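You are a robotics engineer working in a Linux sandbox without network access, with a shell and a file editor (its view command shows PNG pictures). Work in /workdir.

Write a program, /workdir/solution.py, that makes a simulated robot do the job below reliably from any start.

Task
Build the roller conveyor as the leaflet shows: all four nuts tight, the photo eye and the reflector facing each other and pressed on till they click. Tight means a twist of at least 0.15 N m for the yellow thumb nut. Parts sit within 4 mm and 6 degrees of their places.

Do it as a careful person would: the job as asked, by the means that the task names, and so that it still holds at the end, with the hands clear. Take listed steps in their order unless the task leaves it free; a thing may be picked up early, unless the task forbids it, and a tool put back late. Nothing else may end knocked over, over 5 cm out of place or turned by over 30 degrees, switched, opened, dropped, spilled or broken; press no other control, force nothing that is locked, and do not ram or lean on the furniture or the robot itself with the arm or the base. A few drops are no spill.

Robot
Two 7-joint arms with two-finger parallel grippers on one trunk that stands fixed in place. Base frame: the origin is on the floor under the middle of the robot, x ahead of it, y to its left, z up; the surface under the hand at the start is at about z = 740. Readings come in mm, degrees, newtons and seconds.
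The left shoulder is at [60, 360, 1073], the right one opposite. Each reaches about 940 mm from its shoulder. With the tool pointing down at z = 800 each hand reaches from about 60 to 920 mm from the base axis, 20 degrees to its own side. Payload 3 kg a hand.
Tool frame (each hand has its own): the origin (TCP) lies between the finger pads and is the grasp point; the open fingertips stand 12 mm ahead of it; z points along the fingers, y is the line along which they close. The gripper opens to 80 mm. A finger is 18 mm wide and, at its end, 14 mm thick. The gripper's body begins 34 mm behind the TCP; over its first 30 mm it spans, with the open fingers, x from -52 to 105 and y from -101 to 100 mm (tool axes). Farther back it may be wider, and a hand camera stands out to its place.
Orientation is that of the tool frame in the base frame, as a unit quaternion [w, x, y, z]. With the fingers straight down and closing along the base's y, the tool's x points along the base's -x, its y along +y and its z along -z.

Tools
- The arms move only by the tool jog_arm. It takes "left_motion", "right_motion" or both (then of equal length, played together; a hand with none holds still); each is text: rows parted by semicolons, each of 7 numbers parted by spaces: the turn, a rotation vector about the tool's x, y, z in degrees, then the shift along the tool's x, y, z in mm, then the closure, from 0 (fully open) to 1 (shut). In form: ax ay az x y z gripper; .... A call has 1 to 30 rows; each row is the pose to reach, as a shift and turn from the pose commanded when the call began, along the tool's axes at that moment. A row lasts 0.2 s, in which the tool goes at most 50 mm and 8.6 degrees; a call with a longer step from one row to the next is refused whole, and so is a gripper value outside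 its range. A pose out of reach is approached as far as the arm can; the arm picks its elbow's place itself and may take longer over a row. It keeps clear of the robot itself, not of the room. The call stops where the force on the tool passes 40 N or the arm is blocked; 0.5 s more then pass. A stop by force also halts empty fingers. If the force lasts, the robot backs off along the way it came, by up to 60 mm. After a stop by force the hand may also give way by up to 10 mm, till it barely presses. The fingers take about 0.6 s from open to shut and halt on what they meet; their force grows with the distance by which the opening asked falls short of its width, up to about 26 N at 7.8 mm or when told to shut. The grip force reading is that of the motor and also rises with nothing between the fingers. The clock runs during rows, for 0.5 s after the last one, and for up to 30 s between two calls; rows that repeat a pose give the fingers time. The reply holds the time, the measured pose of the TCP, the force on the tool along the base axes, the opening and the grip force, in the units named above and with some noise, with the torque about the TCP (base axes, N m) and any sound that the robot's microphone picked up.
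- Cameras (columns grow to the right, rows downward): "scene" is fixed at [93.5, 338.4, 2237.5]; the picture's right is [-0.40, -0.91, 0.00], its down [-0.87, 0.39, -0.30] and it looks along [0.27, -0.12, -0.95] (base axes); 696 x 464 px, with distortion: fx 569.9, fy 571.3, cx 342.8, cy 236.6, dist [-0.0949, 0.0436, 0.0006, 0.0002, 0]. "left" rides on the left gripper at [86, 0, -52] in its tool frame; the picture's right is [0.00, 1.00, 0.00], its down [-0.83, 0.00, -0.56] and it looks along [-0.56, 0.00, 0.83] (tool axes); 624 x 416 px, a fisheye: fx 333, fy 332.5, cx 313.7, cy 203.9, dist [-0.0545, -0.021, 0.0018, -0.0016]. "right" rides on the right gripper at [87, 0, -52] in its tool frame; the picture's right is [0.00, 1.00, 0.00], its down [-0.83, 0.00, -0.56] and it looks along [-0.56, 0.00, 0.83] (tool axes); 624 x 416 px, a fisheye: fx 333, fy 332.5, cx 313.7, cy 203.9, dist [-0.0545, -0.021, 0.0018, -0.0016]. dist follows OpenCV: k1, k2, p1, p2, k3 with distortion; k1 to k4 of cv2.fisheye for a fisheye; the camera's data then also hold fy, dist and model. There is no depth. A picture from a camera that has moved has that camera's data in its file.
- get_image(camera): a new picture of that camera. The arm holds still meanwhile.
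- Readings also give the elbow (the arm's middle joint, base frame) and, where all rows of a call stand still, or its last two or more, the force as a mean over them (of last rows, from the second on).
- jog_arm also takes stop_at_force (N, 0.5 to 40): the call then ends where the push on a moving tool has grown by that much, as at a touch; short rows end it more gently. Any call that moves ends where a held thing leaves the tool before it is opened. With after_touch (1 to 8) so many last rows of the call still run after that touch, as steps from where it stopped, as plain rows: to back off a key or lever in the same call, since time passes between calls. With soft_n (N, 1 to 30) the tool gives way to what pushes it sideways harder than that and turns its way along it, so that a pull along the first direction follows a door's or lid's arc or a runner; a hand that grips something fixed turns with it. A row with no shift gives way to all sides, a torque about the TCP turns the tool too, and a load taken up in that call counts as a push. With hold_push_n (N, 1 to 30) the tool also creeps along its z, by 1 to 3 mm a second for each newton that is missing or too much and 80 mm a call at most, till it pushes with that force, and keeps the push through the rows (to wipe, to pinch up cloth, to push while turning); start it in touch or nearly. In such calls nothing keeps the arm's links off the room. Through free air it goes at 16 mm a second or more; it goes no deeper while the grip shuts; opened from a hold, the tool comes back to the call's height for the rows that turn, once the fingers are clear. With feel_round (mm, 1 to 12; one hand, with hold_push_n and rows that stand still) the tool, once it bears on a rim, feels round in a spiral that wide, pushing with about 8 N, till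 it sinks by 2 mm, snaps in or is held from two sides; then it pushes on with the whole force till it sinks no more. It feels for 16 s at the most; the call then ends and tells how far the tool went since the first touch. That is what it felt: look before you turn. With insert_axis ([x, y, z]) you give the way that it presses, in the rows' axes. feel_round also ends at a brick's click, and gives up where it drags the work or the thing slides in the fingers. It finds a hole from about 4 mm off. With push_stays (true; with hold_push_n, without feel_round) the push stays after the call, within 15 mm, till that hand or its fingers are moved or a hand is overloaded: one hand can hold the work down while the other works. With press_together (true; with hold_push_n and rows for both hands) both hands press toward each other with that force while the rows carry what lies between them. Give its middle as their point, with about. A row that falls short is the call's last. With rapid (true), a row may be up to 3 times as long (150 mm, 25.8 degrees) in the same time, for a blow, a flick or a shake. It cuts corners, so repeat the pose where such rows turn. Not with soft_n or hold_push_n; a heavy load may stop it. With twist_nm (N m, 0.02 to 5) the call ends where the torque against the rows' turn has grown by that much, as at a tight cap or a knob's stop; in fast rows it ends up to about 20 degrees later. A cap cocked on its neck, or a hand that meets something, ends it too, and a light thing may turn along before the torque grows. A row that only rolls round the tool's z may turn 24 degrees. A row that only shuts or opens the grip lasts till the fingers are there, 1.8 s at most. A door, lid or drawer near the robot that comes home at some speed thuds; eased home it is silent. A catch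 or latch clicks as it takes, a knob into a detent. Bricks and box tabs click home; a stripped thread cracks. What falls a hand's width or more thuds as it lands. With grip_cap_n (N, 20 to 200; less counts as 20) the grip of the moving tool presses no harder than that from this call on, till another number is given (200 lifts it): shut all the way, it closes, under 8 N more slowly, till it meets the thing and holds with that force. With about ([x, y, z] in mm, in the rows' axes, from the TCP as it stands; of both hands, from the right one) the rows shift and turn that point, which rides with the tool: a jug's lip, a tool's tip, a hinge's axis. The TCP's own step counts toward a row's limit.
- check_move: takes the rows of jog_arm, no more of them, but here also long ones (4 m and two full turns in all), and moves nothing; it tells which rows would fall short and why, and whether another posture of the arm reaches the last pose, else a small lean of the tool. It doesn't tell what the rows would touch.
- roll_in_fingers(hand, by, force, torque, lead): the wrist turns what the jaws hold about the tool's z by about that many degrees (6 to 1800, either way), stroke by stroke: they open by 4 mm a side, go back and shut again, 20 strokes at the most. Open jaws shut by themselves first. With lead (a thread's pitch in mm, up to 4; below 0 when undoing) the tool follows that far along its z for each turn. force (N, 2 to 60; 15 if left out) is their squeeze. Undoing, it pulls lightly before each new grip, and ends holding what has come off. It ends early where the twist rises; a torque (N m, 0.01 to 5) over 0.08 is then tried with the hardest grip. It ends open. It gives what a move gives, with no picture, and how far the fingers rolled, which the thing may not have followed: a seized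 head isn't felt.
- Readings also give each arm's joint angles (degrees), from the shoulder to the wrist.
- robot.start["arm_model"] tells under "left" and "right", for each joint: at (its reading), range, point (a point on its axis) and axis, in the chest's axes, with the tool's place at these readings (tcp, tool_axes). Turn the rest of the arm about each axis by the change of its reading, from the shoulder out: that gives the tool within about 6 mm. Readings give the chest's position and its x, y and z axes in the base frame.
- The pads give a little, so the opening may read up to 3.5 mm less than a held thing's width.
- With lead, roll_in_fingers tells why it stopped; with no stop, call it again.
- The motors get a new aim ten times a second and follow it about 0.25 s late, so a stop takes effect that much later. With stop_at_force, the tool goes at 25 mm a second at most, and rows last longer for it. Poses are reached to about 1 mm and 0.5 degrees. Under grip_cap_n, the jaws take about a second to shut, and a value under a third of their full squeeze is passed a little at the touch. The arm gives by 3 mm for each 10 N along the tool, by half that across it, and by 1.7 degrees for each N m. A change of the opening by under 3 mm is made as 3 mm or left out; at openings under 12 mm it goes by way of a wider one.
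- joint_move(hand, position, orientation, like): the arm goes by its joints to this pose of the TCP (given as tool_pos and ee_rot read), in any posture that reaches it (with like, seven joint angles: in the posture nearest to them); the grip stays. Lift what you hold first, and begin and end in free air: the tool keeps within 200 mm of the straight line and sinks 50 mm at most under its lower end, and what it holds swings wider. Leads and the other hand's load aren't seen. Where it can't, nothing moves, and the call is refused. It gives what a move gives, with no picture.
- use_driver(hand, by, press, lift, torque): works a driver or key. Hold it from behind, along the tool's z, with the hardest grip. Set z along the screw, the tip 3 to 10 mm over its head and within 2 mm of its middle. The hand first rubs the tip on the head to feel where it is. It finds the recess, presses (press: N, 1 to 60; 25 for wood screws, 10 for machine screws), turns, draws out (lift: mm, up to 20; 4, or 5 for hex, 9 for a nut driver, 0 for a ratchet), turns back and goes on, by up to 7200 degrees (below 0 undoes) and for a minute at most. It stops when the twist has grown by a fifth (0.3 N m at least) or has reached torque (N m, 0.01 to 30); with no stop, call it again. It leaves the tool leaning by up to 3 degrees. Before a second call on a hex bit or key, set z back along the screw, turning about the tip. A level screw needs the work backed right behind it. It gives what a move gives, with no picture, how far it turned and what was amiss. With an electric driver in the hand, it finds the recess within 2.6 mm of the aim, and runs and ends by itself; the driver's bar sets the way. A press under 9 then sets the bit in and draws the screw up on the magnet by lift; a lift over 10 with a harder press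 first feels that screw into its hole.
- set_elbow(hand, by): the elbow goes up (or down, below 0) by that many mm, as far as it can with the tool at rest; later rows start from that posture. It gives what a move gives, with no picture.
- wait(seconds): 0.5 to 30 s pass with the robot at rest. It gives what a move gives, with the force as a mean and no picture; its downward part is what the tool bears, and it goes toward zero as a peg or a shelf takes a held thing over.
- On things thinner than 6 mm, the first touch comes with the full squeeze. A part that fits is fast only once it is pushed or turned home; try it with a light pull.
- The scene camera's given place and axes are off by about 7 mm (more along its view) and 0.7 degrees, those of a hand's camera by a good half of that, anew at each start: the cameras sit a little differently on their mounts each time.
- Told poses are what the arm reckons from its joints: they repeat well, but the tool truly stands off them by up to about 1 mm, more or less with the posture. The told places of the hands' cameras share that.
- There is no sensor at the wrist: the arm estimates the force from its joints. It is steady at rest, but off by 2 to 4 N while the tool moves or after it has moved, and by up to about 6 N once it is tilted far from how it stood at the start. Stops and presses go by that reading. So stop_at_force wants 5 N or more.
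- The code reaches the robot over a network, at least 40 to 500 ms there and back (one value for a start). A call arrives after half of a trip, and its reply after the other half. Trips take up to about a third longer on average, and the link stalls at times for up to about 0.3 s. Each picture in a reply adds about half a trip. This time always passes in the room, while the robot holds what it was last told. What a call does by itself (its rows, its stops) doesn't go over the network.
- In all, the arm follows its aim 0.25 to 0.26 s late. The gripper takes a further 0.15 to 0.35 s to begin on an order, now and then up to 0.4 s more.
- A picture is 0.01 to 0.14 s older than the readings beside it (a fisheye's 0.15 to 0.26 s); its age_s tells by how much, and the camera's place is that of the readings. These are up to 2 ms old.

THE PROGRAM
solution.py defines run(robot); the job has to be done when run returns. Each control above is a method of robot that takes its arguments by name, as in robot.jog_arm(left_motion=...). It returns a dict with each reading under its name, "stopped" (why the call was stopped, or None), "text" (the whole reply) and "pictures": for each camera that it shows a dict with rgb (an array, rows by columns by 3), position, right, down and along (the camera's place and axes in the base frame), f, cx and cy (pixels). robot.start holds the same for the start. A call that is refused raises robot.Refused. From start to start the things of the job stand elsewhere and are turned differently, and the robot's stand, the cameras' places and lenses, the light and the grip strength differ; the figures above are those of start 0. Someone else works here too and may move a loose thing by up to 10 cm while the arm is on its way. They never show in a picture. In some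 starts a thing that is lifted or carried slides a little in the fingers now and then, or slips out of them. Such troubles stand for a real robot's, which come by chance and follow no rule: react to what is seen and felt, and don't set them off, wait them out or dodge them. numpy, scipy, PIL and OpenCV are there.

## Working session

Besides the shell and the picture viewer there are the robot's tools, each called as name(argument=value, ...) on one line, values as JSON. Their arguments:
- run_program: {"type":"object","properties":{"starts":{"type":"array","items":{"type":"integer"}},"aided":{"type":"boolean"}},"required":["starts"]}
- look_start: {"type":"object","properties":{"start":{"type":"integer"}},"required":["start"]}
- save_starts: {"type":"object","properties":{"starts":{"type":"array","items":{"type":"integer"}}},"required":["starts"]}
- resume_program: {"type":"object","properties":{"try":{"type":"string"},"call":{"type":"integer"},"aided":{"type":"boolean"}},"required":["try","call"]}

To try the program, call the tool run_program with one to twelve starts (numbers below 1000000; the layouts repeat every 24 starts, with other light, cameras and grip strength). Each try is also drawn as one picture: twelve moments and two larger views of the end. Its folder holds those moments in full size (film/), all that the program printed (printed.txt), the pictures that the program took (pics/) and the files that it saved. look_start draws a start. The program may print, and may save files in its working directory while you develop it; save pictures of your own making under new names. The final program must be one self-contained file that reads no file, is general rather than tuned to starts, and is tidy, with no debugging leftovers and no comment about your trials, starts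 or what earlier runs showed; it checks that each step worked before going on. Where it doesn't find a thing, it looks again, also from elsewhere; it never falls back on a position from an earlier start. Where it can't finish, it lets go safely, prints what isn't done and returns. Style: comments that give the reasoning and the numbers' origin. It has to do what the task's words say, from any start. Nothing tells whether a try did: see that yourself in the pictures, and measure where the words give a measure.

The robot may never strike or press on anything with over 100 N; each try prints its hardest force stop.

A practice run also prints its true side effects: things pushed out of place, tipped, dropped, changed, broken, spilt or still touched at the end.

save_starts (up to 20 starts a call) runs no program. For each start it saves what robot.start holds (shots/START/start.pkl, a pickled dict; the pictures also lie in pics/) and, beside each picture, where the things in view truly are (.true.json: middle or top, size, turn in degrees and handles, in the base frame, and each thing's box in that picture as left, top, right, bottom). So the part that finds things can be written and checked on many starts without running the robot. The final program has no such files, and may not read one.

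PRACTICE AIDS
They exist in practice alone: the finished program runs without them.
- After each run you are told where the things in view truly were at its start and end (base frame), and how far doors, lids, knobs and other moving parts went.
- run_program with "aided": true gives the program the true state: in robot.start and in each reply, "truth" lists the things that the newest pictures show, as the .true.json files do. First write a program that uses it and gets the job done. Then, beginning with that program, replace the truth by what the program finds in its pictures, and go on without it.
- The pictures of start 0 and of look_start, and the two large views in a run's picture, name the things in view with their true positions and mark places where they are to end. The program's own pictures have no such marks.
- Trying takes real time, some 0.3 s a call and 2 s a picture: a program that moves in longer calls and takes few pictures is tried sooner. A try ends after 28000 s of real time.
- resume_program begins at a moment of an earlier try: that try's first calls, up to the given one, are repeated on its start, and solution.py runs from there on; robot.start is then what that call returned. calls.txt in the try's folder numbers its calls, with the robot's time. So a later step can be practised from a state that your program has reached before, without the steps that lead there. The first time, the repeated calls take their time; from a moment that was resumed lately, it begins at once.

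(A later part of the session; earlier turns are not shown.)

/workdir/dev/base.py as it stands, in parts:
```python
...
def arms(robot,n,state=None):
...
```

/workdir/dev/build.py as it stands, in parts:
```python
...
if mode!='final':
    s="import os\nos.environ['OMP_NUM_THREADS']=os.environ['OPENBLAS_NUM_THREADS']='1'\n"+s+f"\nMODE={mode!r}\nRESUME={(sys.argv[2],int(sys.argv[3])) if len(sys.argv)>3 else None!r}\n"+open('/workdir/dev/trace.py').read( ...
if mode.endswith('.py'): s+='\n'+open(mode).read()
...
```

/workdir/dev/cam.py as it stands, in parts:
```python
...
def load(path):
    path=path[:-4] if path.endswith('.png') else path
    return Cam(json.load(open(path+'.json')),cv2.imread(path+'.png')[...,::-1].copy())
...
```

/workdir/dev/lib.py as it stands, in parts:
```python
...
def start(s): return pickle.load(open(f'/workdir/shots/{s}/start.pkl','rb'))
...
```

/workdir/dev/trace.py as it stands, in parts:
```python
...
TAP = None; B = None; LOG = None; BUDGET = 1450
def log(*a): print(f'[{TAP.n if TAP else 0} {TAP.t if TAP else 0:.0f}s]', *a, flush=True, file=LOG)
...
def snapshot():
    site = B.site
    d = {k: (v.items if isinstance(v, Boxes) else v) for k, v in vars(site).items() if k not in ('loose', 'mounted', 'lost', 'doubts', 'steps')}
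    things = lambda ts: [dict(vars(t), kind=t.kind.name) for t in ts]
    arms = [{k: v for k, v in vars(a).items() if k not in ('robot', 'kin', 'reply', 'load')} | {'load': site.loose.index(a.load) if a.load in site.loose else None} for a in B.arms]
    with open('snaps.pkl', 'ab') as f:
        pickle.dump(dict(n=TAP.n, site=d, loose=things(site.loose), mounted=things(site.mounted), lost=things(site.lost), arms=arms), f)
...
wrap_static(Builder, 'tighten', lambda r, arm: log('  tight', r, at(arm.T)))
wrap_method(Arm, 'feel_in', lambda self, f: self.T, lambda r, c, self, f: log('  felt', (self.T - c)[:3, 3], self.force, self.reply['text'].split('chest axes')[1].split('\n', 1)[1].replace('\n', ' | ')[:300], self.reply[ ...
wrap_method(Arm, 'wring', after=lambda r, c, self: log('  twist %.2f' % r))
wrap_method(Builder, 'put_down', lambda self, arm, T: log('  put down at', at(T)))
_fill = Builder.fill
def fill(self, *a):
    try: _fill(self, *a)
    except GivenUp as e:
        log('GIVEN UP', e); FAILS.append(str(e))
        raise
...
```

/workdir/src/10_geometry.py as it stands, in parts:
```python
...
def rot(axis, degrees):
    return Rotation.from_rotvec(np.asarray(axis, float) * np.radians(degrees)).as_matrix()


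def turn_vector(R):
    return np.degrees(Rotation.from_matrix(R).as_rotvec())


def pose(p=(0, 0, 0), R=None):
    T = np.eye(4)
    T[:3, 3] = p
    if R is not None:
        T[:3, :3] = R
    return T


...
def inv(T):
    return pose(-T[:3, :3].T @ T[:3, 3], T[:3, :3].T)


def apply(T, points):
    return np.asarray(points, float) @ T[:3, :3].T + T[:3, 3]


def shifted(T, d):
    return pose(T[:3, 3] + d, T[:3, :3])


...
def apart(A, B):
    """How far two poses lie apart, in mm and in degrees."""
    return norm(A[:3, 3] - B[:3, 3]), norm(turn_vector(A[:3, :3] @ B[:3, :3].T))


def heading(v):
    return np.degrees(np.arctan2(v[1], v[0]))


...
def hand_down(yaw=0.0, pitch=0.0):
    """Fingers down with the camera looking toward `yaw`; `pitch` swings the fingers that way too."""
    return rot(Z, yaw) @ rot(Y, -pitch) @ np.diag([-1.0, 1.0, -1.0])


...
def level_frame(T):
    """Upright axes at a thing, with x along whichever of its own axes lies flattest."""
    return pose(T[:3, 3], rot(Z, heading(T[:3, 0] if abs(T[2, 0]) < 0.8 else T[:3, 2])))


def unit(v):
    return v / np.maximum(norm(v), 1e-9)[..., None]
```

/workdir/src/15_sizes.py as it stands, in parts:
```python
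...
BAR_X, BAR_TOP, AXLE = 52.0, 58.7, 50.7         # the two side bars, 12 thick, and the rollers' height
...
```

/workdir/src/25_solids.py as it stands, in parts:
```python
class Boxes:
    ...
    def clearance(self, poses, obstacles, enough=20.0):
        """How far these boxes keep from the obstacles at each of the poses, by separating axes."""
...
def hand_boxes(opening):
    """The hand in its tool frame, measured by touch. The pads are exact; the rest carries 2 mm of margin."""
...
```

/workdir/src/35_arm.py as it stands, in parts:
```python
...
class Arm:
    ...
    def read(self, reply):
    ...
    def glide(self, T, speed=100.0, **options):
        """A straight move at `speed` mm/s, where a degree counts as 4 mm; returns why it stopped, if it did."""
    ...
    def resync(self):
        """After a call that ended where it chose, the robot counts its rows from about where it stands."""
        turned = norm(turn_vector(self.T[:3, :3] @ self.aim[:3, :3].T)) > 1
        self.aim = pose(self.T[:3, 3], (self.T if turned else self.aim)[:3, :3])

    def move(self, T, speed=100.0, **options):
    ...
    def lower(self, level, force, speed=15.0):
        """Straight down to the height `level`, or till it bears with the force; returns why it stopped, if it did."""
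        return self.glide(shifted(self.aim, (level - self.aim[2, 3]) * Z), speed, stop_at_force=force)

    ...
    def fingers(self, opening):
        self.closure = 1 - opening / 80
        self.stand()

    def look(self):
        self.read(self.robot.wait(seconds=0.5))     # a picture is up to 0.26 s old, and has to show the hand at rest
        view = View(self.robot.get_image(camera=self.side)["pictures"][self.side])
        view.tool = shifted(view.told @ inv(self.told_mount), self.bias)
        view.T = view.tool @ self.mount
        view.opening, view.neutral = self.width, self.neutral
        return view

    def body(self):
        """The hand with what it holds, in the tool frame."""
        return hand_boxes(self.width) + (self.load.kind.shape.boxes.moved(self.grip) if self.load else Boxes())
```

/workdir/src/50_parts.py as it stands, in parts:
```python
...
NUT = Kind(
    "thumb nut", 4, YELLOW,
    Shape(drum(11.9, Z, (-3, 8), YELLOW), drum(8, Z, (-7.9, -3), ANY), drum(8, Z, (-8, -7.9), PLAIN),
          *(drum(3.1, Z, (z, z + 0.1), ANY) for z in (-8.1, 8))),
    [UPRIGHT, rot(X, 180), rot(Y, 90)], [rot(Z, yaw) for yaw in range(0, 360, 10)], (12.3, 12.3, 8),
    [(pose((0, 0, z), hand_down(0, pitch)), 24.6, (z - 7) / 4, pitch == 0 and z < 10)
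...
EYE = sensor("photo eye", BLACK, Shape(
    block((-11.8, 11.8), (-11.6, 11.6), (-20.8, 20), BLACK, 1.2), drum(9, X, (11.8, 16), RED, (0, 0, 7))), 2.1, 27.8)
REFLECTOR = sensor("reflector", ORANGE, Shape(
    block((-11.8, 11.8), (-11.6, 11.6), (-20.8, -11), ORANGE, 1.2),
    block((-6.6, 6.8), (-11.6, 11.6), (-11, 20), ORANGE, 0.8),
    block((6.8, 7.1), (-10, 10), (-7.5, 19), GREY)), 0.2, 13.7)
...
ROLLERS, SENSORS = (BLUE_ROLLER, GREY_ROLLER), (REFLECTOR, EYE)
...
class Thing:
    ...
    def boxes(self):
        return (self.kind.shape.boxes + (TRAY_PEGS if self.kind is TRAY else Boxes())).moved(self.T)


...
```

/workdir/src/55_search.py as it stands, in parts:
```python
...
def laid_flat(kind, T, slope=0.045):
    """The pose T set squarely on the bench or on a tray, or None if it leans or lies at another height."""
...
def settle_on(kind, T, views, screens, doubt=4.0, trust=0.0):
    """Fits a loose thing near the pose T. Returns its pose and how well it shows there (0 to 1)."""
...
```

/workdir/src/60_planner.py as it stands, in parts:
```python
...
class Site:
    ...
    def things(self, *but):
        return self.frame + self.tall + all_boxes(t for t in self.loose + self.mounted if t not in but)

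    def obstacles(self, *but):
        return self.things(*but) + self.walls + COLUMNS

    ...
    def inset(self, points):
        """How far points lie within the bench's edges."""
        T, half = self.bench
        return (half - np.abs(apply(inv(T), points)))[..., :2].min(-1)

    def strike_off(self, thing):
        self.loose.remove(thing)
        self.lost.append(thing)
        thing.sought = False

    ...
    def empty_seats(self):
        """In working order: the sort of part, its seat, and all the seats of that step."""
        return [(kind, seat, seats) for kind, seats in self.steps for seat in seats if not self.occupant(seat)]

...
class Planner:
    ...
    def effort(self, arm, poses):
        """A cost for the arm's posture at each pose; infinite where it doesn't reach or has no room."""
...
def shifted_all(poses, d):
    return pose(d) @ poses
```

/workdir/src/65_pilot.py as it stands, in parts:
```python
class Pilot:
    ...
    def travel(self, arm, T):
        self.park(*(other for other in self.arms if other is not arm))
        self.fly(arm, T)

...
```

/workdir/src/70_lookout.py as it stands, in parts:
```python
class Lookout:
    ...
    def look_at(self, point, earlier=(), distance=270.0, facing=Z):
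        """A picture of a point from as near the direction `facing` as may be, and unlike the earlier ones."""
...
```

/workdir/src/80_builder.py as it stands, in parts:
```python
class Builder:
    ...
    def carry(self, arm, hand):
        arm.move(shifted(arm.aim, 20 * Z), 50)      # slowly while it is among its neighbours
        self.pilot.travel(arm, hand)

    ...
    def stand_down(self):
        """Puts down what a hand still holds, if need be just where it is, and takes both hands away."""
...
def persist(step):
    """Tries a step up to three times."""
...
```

View /workdir/view/q.png

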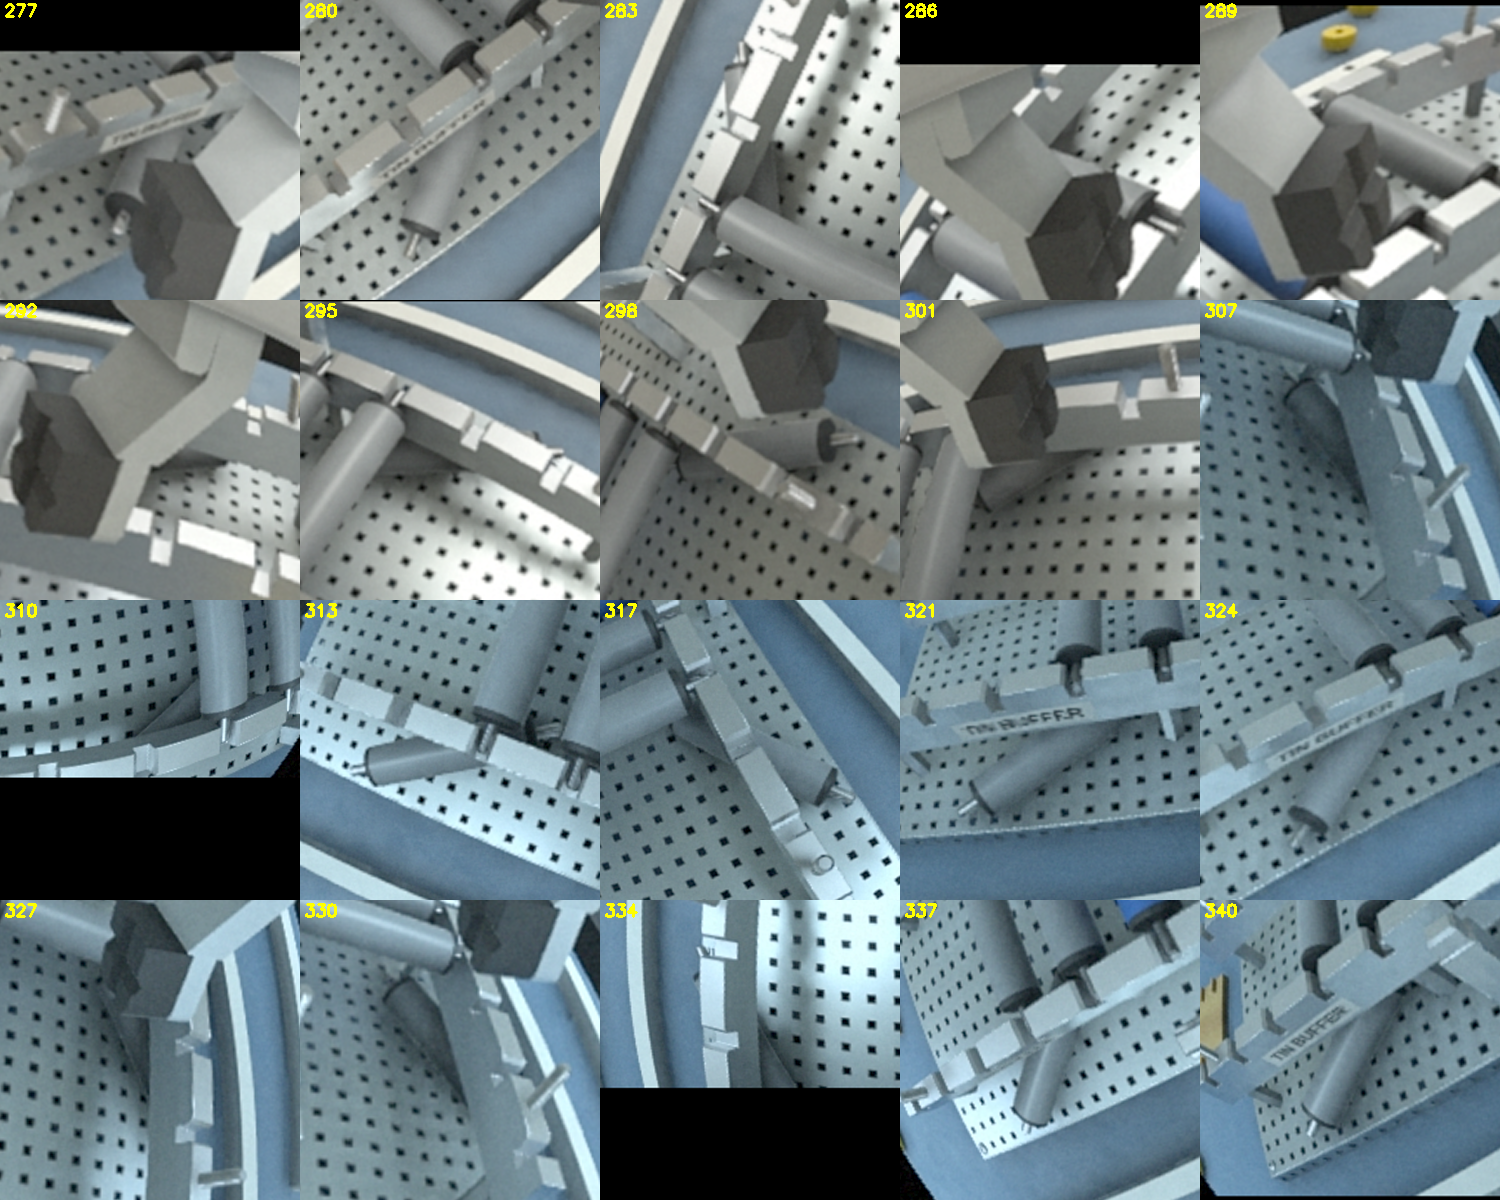

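```bash
cd /workdir; cat dev/stress.py; cat dev/f1.py; for r in runs/031_*; do echo $r $(grep -c DROP $r/log.txt) $(grep -E "GIVEN|Error|is built" $r/log.txt | cut -c1-80| tr '\n' '|'); done; grep -h -A0 DROP runs/031_*/log.txt | head -70 | cut -c1-120
```

```text
BUDGET = 1900
def experiment(B):
    dice = np.random.default_rng(int(abs(TAP.start['left_tool_pos'][0] * 1000 + TAP.start['right_tool_pos'][1] * 77)))
    plan = {(BLUE_ROLLER, 1) if dice.random() < 0.25 else (GREY_ROLLER, int(dice.integers(1, 7))), (RAIL, int(dice.integers(1, 3))), (NUT, int(dice.integers(1, 5))), (STOP, 1), (SENSORS[dice.integers(2)], 1)}
    counts, offer = Counter(), B.offer
    def dropping(arm, target):
        kind = arm.load.kind; counts[kind] += 1
        if (kind, counts[kind]) not in plan: return offer(arm, target)
        hand = target @ inv(arm.grip)
        for _ in range(40):
            share = dice.uniform(0.1, 0.9); p = arm.T[:3, 3] + share * (hand - arm.T)[:3, 3]
            R = rot(X, dice.uniform(-35, 35)) @ rot(Y, dice.uniform(-35, 35)) @ (arm.T if dice.random() < 0.5 else hand)[:3, :3]
            poses = np.array([pose((*p[:2], z), R) for z in range(860, 981, 20)])
            ok = (arm.body().clearance(poses, B.site.obstacles(arm.load)) > 19) & (B.planner.effort(arm, poses) < 4)
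            if ok.any() and B.site.inset(p) > 90: break
        else: return offer(arm, target)
        B.carry(arm, poses[ok.argmax()])
        log('DROP', kind.name, at(arm.T), 'plate', apply(inv(B.site.plate), arm.T[:3, 3]))
        arm.fingers(arm.width + 25); arm.fingers(0)
        raise Setback('dropped on purpose')
    B.offer = dropping
    persist(B.lookout.take_bearings); persist(B.lookout.take_stock)
    for task in B.site.empty_seats():
        if task[0] is NUT and sum(t.kind is RAIL for t in B.site.mounted) < 2: continue
        try: B.fill(*task)
        except GivenUp: pass
    B.stand_down()
exec(open('dev/lib.py').read())
def case(run,n,kind,count=4,levels=(85,55,25)):
    R=Run(run); B=R.builder(n); site=B.site
    V=[R.view(k) for k in [k for k in R.meta if k<=n][-count:]]
    print('==',run,n,kind.name,[ (t.kind.name) for t in site.lost])
    screens = site.frame + site.tall + all_boxes(site.mounted)
    for level in levels:
        chart=Chart(V,site.plate,BENCH+level,(-130,130),(-210,210),screens)
        parts = all_boxes(t for t in site.loose if t.kind is not TRAY)
        taken = parts + all_boxes(t for t in site.mounted if t.kind is kind)
        sp=likely_spots(chart,kind,taken)
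        for s in [s for s in sp if site.has_room(kind,shifted(s,-5*Z))][:3]:
            t=time.time(); T,sc=recognise_fallen(kind,s,V,screens)
            print(level,len(sp),s[:3,3].round(),'->',T[:3,3].round(),T[2,:3],'%.2f'%sc,'clear %.1f'%kind.shape.boxes.clearance(T[None], site.things() + GROUND)[0],'t %.1f'%(time.time()-t))
if __name__=='__main__':
    case('034_start55',176,BLUE_ROLLER)
    case('034_start64',202,BLUE_ROLLER)
    case('034_start102',1190,STOP)
runs/031_start51 0 [785 1909s] GIVEN UP no grey roller can be reached|
runs/031_start53 0 The conveyor is built.|
runs/031_start54 0 The conveyor is built.|
runs/031_start55 0 [1405 2968s] GIVEN UP the thumb nut could not be mounted|
runs/031_start56 0 if s.n > BUDGET: raise RuntimeError('call budget spent')|RuntimeError: call budget spent| if s.n > BUDGET: raise RuntimeError('call budget spent')|RuntimeError: call budget spent|
runs/031_start57 0 [1207 2821s] GIVEN UP no guide rail can be reached|
runs/031_start60 0 [864 1849s] GIVEN UP no guide rail can be reached|
runs/031_start63 0 if s.n > BUDGET: raise RuntimeError('call budget spent')|RuntimeError: call budget spent| if s.n > BUDGET: raise RuntimeError('call budget spent')|RuntimeError: call budget spent|
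runs/031_start64 0 if s.n > BUDGET: raise RuntimeError('call budget spent')|RuntimeError: call budget spent| if s.n > BUDGET: raise RuntimeError('call budget spent')|RuntimeError: call budget spent|
runs/031_start67 0 The conveyor is built.|
runs/031_start70 0 The conveyor is built.|
runs/031_start71 0 [760 2002s] GIVEN UP no grey roller can be reached|
```

```bash
cd /workdir; for r in runs/034_*; do echo "$r $(grep -c DROP $r/log.txt) $(grep -E "GIVEN|Error:" $r/log.txt | cut -c1-70| tr '\n' '|')"; grep -E "DROP" $r/log.txt | while read l; do n=$(echo "$l" | sed 's/^\[\([0-9]*\).*/\1/'); k=$(echo "$l" | sed 's/.*DROP \(.*\) (.*/\1/'); f=$(awk -v n=$n -F'[][ ]' '$2>=n' $r/log.txt | grep -m1 "found $k" | sed 's/.*found//'); echo "     $(echo $l | sed 's/.*DROP//') => $f"; done; done 2>&1 | cut -c1-190
```

```text
runs/034_start100 5 
      grey roller (679,-197,860) plate [ 165.1 -201.8 109. ] =>  grey roller (657,-240,757) 46 up [0.2 0.  1. ] 0.86 checked
      guide rail (426,55,940) plate [-88.4 49.7 189.1] =>  guide rail (355,-9,748) 108 up [0. 0. 1.] 0.82 
      thumb nut (332,114,859) plate [-182.1 109.1 107.9] =>  thumb nut (383,192,748) -0 up [ 0.  0. -1.] 0.91 
      end stop (358,-14,880) plate [-156.3 -19.6 129. ] =>  end stop (357,-33,764) 0 up [0. 0. 1.] 0.99 
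      photo eye (401,-237,860) plate [-113. -242.6 108.3] =>  photo eye (257,-229,752) 81 up [-0. -1.  0.] 0.74 
runs/034_start101 5 [1135 2257s] GIVEN UP no thumb nut can be reached|
      grey roller (620,252,860) plate [105.1 247.2 108.7] =>  grey roller (623,258,751) 80 up [-0.  0.  1.] 0.87 
      guide rail (387,-21,859) plate [-127.9 -26.3 107.8] =>  guide rail (366,15,747) 93 up [0. 1. 0.] 0.89 
      thumb nut (501,21,880) plate [-14.3 16. 128.3] =>  thumb nut (498,58,811) 89 up [-0.6  0.   0.8] 0.89 checked
      end stop (413,-334,860) plate [-101.3 -339.1 108.4] =>  end stop (506,-386,757) -107 up [-0.1  1.   0.1] 0.87 checked
      reflector (613,-113,880) plate [ 98.7 -118.6 128.6] =>  reflector (674,-214,752) -67 up [-0. -1.  0.] 0.83 
runs/034_start102 5 [1133 2823s] GIVEN UP the thumb nut could not be mounted|[1341 3176s] GIVEN UP no end stop is to be seen|[1435 3355s] GIVEN UP no reflector can be reached|
      blue roller (647,428,860) plate [ 80.7 373.8 108.5] =>  blue roller (621,432,751) 8 up [-0.  0.  1.] 0.81 
      guide rail (428,110,881) plate [-136.8 54.7 129.2] =>  guide rail (394,81,746) 85 up [0. 1. 0.] 0.90 checked
      thumb nut (548,373,860) plate [-17.6 318.1 109. ] =>  thumb nut (587,570,752) 122 up [-1.  0.  0.] 0.91 checked
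      end stop (528,-107,880) plate [ -36.9 -161.4 128.6] => 
      reflector (521,36,980) plate [-43.6 -19. 228.3] =>  reflector (598,1,821) -166 up [ 0.3 -0.7 -0.7] 0.85 checked
runs/034_start105 5 
      grey roller (746,-206,920) plate [ 130.4 -260.4 168.7] =>  grey roller (808,-311,751) 10 up [0. 0. 1.] 0.89 
      guide rail (501,88,920) plate [-114.7 32.9 168.6] =>  guide rail (422,47,747) 81 up [0. 1. 0.] 0.84 
      thumb nut (647,383,860) plate [ 31.2 327.9 109. ] =>  thumb nut (642,331,755) -109 up [-0. -0. -1.] 0.85 
      end stop (484,-168,860) plate [-130.6 -223.5 108.6] =>  end stop (549,-163,750) 173 up [0. 1. 0.] 0.91 
      photo eye (465,50,860) plate [-150.1 -5.3 108.4] =>  photo eye (493,77,751) 110 up [-0. -1.  0.] 0.84 checked
runs/034_start106 4 [853 1504s] GIVEN UP no grey roller is to be seen|[1504 3163s] GIVEN UP no thumb nut is to be seen|RuntimeError: call budget spent|
      grey roller (616,83,880) plate [-48.6 128.7 128.7] =>  grey roller (747,67,759) 90 up [0. 0. 1.] 0.75 
      guide rail (602,-133,940) plate [-63.5 -86.7 188.4] =>  guide rail (493,-93,746) 72 up [0. 1. 0.] 0.76 checked
      thumb nut (654,116,880) plate [-10.7 161.5 129.1] =>  thumb nut (507,223,748) 0 up [0. 0. 1.] 0.95 
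      end stop (628,-273,880) plate [ -37.7 -227.4 128.6] =>  end stop (587,-314,750) 28 up [0. 1. 0.] 0.90 
runs/034_start107 4 [690 1375s] GIVEN UP no grey roller is to be seen|[1500 2986s] GIVEN UP no guide rail is to be seen|RuntimeError: call budget spent|
      grey roller (642,49,860) plate [-23. -6.1 109.1] => 
      guide rail (604,130,940) plate [-60.9 75.5 188.6] =>  guide rail (522,120,783) 128 up [-0.2  1.   0.1] 0.76 checked
      end stop (591,-89,881) plate [ -73.3 -144.1 129.2] =>  end stop (441,-111,749) 35 up [0. 1. 0.] 0.95 checked
      photo eye (604,-193,880) plate [ -60.7 -247.9 128.8] =>  photo eye (673,-454,752) -32 up [-0.  1.  0.] 0.72 
runs/034_start55 4 [387 651s] GIVEN UP no blue roller is to be seen|[1123 1843s] GIVEN UP the grey roller could not be mounted|RuntimeError: call budget spent|
      blue roller (521,-66,880) plate [ 5.6 -71.4 128.5] =>  blue roller (530,-50,759) 178 up [0. 0. 1.] 0.75 
      guide rail (489,44,879) plate [-26.2 38.9 128.1] =>  guide rail (478,0,819) -90 up [ 0.  1. -0.] 0.83 checked
      thumb nut (462,170,960) plate [-52.6 165.5 208.8] =>  thumb nut (449,306,748) 0 up [0. 0. 1.] 0.95 
      end stop (451,-183,880) plate [ -64.1 -187.8 128.7] =>  end stop (436,-332,748) -170 up [-0.  1.  0.] 0.90 
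runs/034_start64 4 [432 675s] GIVEN UP no blue roller is to be seen|[1277 2485s] GIVEN UP no thumb nut is to be seen|RuntimeError: call budget spent|
      blue roller (608,-151,880) plate [ -6.6 -106.6 128.6] =>  blue roller (386,347,751) 94 up [ 0. -0.  1.] 0.81 
      guide rail (518,142,860) plate [-96. 186.8 108.4] =>  guide rail (487,72,747) 78 up [0. 1. 0.] 0.96 
      thumb nut (533,-86,880) plate [-81.5 -41.1 128.8] =>  thumb nut (762,250,748) 0 up [0. 0. 1.] 0.92 
      end stop (542,-292,860) plate [ -72.7 -246.9 108.9] =>  end stop (585,-277,748) -130 up [-0.  1.  0.] 0.89 
runs/034_start96 4 [748 1209s] GIVEN UP no grey roller is to be seen|[1084 2220s] GIVEN UP no thumb nut can be reached|
      grey roller (557,-55,860) plate [ -7.3 -109.7 109.1] =>  grey roller (603,149,759) 0 up [0. 0. 1.] 0.79 
      thumb nut (530,137,880) plate [-34.9 81.7 128.8] =>  thumb nut (580,147,812) 125 up [-0.7 -0.   0.7] 0.89 checked
      end stop (476,-136,880) plate [ -88.4 -190.9 128.5] =>  end stop (453,-162,750) -27 up [0. 1. 0.] 0.93 
      photo eye (420,-30,880) plate [-145. -85. 128.5] =>  photo eye (349,2,752) 81 up [1. 0. 0.] 0.73 
runs/034_start97 5 [928 2036s] GIVEN UP no thumb nut is to be seen|[1631 3479s] GIVEN UP no end stop is to be seen|
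      grey roller (694,270,860) plate [ 78. 265.8 108.6] =>  grey roller (730,233,751) 49 up [0. 0. 1.] 0.84 
      guide rail (510,-42,880) plate [-105.1 -46.9 128.4] =>  guide rail (441,-20,746) -83 up [0. 1. 0.] 0.86 checked
      thumb nut (505,132,860) plate [-110.2 127.6 108.7] =>  thumb nut (470,160,748) -0 up [ 0.  0. -1.] 0.91 
      end stop (673,-159,900) plate [ 58.4 -163.7 149.1] =>  end stop (627,-231,761) -36 up [0.  1.  0.2] 0.90 checked
      photo eye (518,-33,900) plate [-97.4 -37.4 148.9] =>  photo eye (377,-170,752) 110 up [-0. -1.  0.] 0.79 
runs/034_start98 4 [594 994s] GIVEN UP no guide rail can be reached|[849 1518s] GIVEN UP no end stop is to be seen|
      blue roller (548,-219,860) plate [-116.6 -224.7 108.4] =>  blue roller (550,-184,751) 176 up [0. 0. 1.] 0.76 
      guide rail (573,-125,879) plate [ -90.9 -130.7 128.1] =>  guide rail (594,-84,762) 88 up [-0.   1.   0.2] 0.71 checked
      end stop (612,-215,860) plate [ -52.4 -219.8 108.4] =>  end stop (637,-204,756) -130 up [-0.1  1.   0.1] 0.87 checked
      photo eye (536,-17,860) plate [-128.4 -22.2 108.5] =>  photo eye (507,-61,752) -74 up [1. 0. 0.] 0.91 
runs/034_start99 4 [751 1595s] GIVEN UP no thumb nut can be reached|[806 1674s] GIVEN UP no end stop can be reached|
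      guide rail (376,39,860) plate [-138.8 33.2 108.5] =>  guide rail (370,5,748) 88 up [0. 0. 1.] 0.91 
      thumb nut (504,68,881) plate [-11.4 63. 129.6] =>  thumb nut (491,64,811) -90 up [-0.8  0.   0.6] 0.82 checked
      end stop (478,-180,881) plate [ -36.8 -185.5 129.2] =>  end stop (510,-203,750) -174 up [0. 1. 0.] 0.91 
      reflector (364,6,860) plate [-151.1 1.1 108.7] =>  reflector (366,18,752) -7 up [-0. -1.  0.] 0.94 
```

```bash
cd /workdir; python - <<'E'
s=open('dev/trace.py').read()
s=s.replace(""", self.reply['text'].split('chest axes')[1].split('\\n', 1)[1].replace('\\n', ' | ')[:300], self.reply['stopped'])""",", self.reply['stopped'])")
open('dev/trace.py','w').write(s)
E
grep -n "felt" dev/trace.py | cut -c1-200; cat dev/build.py; cat > dev/e_drop.py <<'E'
def experiment(B):
    dice = np.random.default_rng(int(abs(TAP.start['left_tool_pos'][0] * 1000 + TAP.start['right_tool_pos'][1] * 77)))
    site, P = B.site, B.planner
    persist(B.lookout.take_bearings); persist(B.lookout.take_stock)
    def truth(reply, p):
        ts = reply.get('truth') or []
        ts = ts['things'] if isinstance(ts, dict) else ts
        return ts
    def drag(thing, mode):
        way = level_frame(thing.T)[:3, 0]; top = apply(thing.T, thing.kind.corners)[:, 2].max()
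        obs = site.obstacles(thing)
        for way in (way, -way):
            if thing.kind.shape.boxes.clearance(np.array([shifted(thing.T, 40 * way)]), obs)[0] > 5 and site.inset(thing.T[:3, 3] + 40 * way) > 60: break
        else: return False
        H = np.array([pose((*(thing.T[:2, 3] + way[:2] * 25 * (thing.kind in ROLLERS)), top + 12), hand_down(heading(way) + a)) for a in (0, 180)])
        c = np.array([P.effort(a, H) for a in B.arms]); c[:, (hand_boxes(0).clearance(H, obs) < 5) | (hand_boxes(0).clearance(shifted_all(H, 40 * way), obs) < 5)] = np.inf
        if not np.isfinite(c).any(): return False
        a, k = np.unravel_index(c.argmin(), c.shape); arm, hand = B.arms[a], H[k]
        B.pilot.travel(arm, shifted(hand, 40 * Z)); arm.fingers(0); arm.move(shifted(hand, 5 * Z)); f0 = arm.force
        T0 = thing.T
        if mode == 0:
            st = arm.lower(hand[2, 3] - 3, 6, 10); z = arm.T[2, 3] - hand[2, 3]; f1 = arm.force - f0
            arm.glide(shifted(arm.aim, -1.5 * Z), 10); f2 = arm.force - f0
            s2 = arm.glide(shifted(arm.aim, 40 * way), 20, stop_at_force=15)
        else:
            st = arm.lower(hand[2, 3] + 1, 6, 10); z = arm.T[2, 3] - hand[2, 3]; f1 = f2 = arm.force - f0
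            s2 = arm.glide(shifted(arm.aim, 40 * way), 15, hold_push_n=5); arm.resync()
        f3 = arm.force - f0; z2 = arm.T[2, 3] - hand[2, 3]
        arm.move(shifted(arm.aim, 90 * Z))
        v = arm.look()
        best = max((settle_on(thing.kind, shifted(T0, d * way), [v], site.things(thing), 6.0, 0.4) for d in range(0, 41, 8)), key=lambda f: f[1])
        log('DRAG', thing.kind.name, 'mode', mode, 'touch %.1f end %.1f' % (z, z2), bool(st), f1, f2, f3, s2, 'went', apply(inv(pose(T0[:3, 3], rot(Z, heading(way)))), best[0][:3, 3]), '%.1f %.2f' % (apart(best[0], T0)[1], best[1]))
        thing.T = best[0]; return True
    for kinds in (ROLLERS, (NUT, EYE, REFLECTOR)):
        ts = [t for t in site.loose if t.kind in kinds and laid_flat(t.kind, t.T) is not None and t.T[2, 3] < 755]
        try: any(drag(ts[i], int(dice.integers(2))) for i in dice.permutation(len(ts)))
        except Setback as e: log('drag setback', e)
    n = int(dice.integers(0, 6)); tasks = site.empty_seats()
    for task in tasks[:n]: B.fill(*task)
    class Dropped(Exception): pass
    def dropping(arm, target):
        kind = arm.load.kind
        hand = target @ inv(arm.grip); first = arm.T.copy(); turn = turn_vector(hand[:3, :3] @ first[:3, :3].T)
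        for _ in range(300):
            share = dice.uniform(0.0, 0.97); p = first[:3, 3] + share * (hand - first)[:3, 3] + dice.normal(0, 12, 3)
            if (np.abs(apply(inv(site.plate), p))[:2] > (95, 178)).any(): continue
            R = rot(X, dice.uniform(-12, 12)) @ rot(Y, dice.uniform(-12, 12)) @ rot(turn, share) @ first[:3, :3]
            poses = np.array([pose((*p[:2], z), R) for z in range(860, 981, 20)])
            ok = (arm.body().clearance(poses, site.obstacles(arm.load)) > 19) & (P.effort(arm, poses) < 4)
            if ok.any(): break
        B.carry(arm, poses[ok.argmax()])
        log('DROP', kind.name, apply(inv(site.plate), arm.T[:3, 3]), 'yaw %.0f' % heading((arm.T @ arm.grip)[:3, 0]))
        arm.fingers(arm.width + 25); arm.load.T = arm.T; site.strike_off(arm.load); arm.load.sought = True; arm.load = None
        raise Dropped()
    B.offer = dropping
    for task in tasks[n:n + 3]:
        try: B.fill(*task)
        except Dropped: pass
    snapshot(); log('VIEWS')
    for y in (120, 40, -40, -120): B.lookout.look_at(apply(site.plate, (0, y, BAR_TOP)))
    for s in (-1, 1):
        for y in (110, 0, -110)[::s]: B.lookout.look_at(apply(site.plate, (40 * s, y, 12)), (), 250, unit(Z + 0.8 * s * X))
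    snapshot()
    B.stand_down()
E
python dev/build.py dev/e_drop.py
```

```text
86:wrap_method(Arm, 'feel_in', lambda self, f: self.T, lambda r, c, self, f: log('  felt', (self.T - c)[:3, 3], self.force, self.reply['stopped']))
import glob,sys
mode=sys.argv[1] if len(sys.argv)>1 else 'final'
s='\n\n'.join(open(f).read().strip('\n')+'\n' for f in sorted(glob.glob('/workdir/src/[0-9]*.py')))
s=s.replace('"""\n\n\nfrom collections','"""\nfrom collections',1)
if mode!='final':
    s="import os\nos.environ['OMP_NUM_THREADS']=os.environ['OPENBLAS_NUM_THREADS']='1'\n"+s+f"\nMODE={mode!r}\nRESUME={(sys.argv[2],int(sys.argv[3])) if len(sys.argv)>3 else None!r}\n"+open('/workdir/dev/trace.py').read()
if mode.endswith('.py'): s+='\n'+open(mode).read()
compile(s,'solution.py','exec')
open('/workdir/solution.py','w').write(s); print(len(s.split('\n')),'lines')
2381 lines
```

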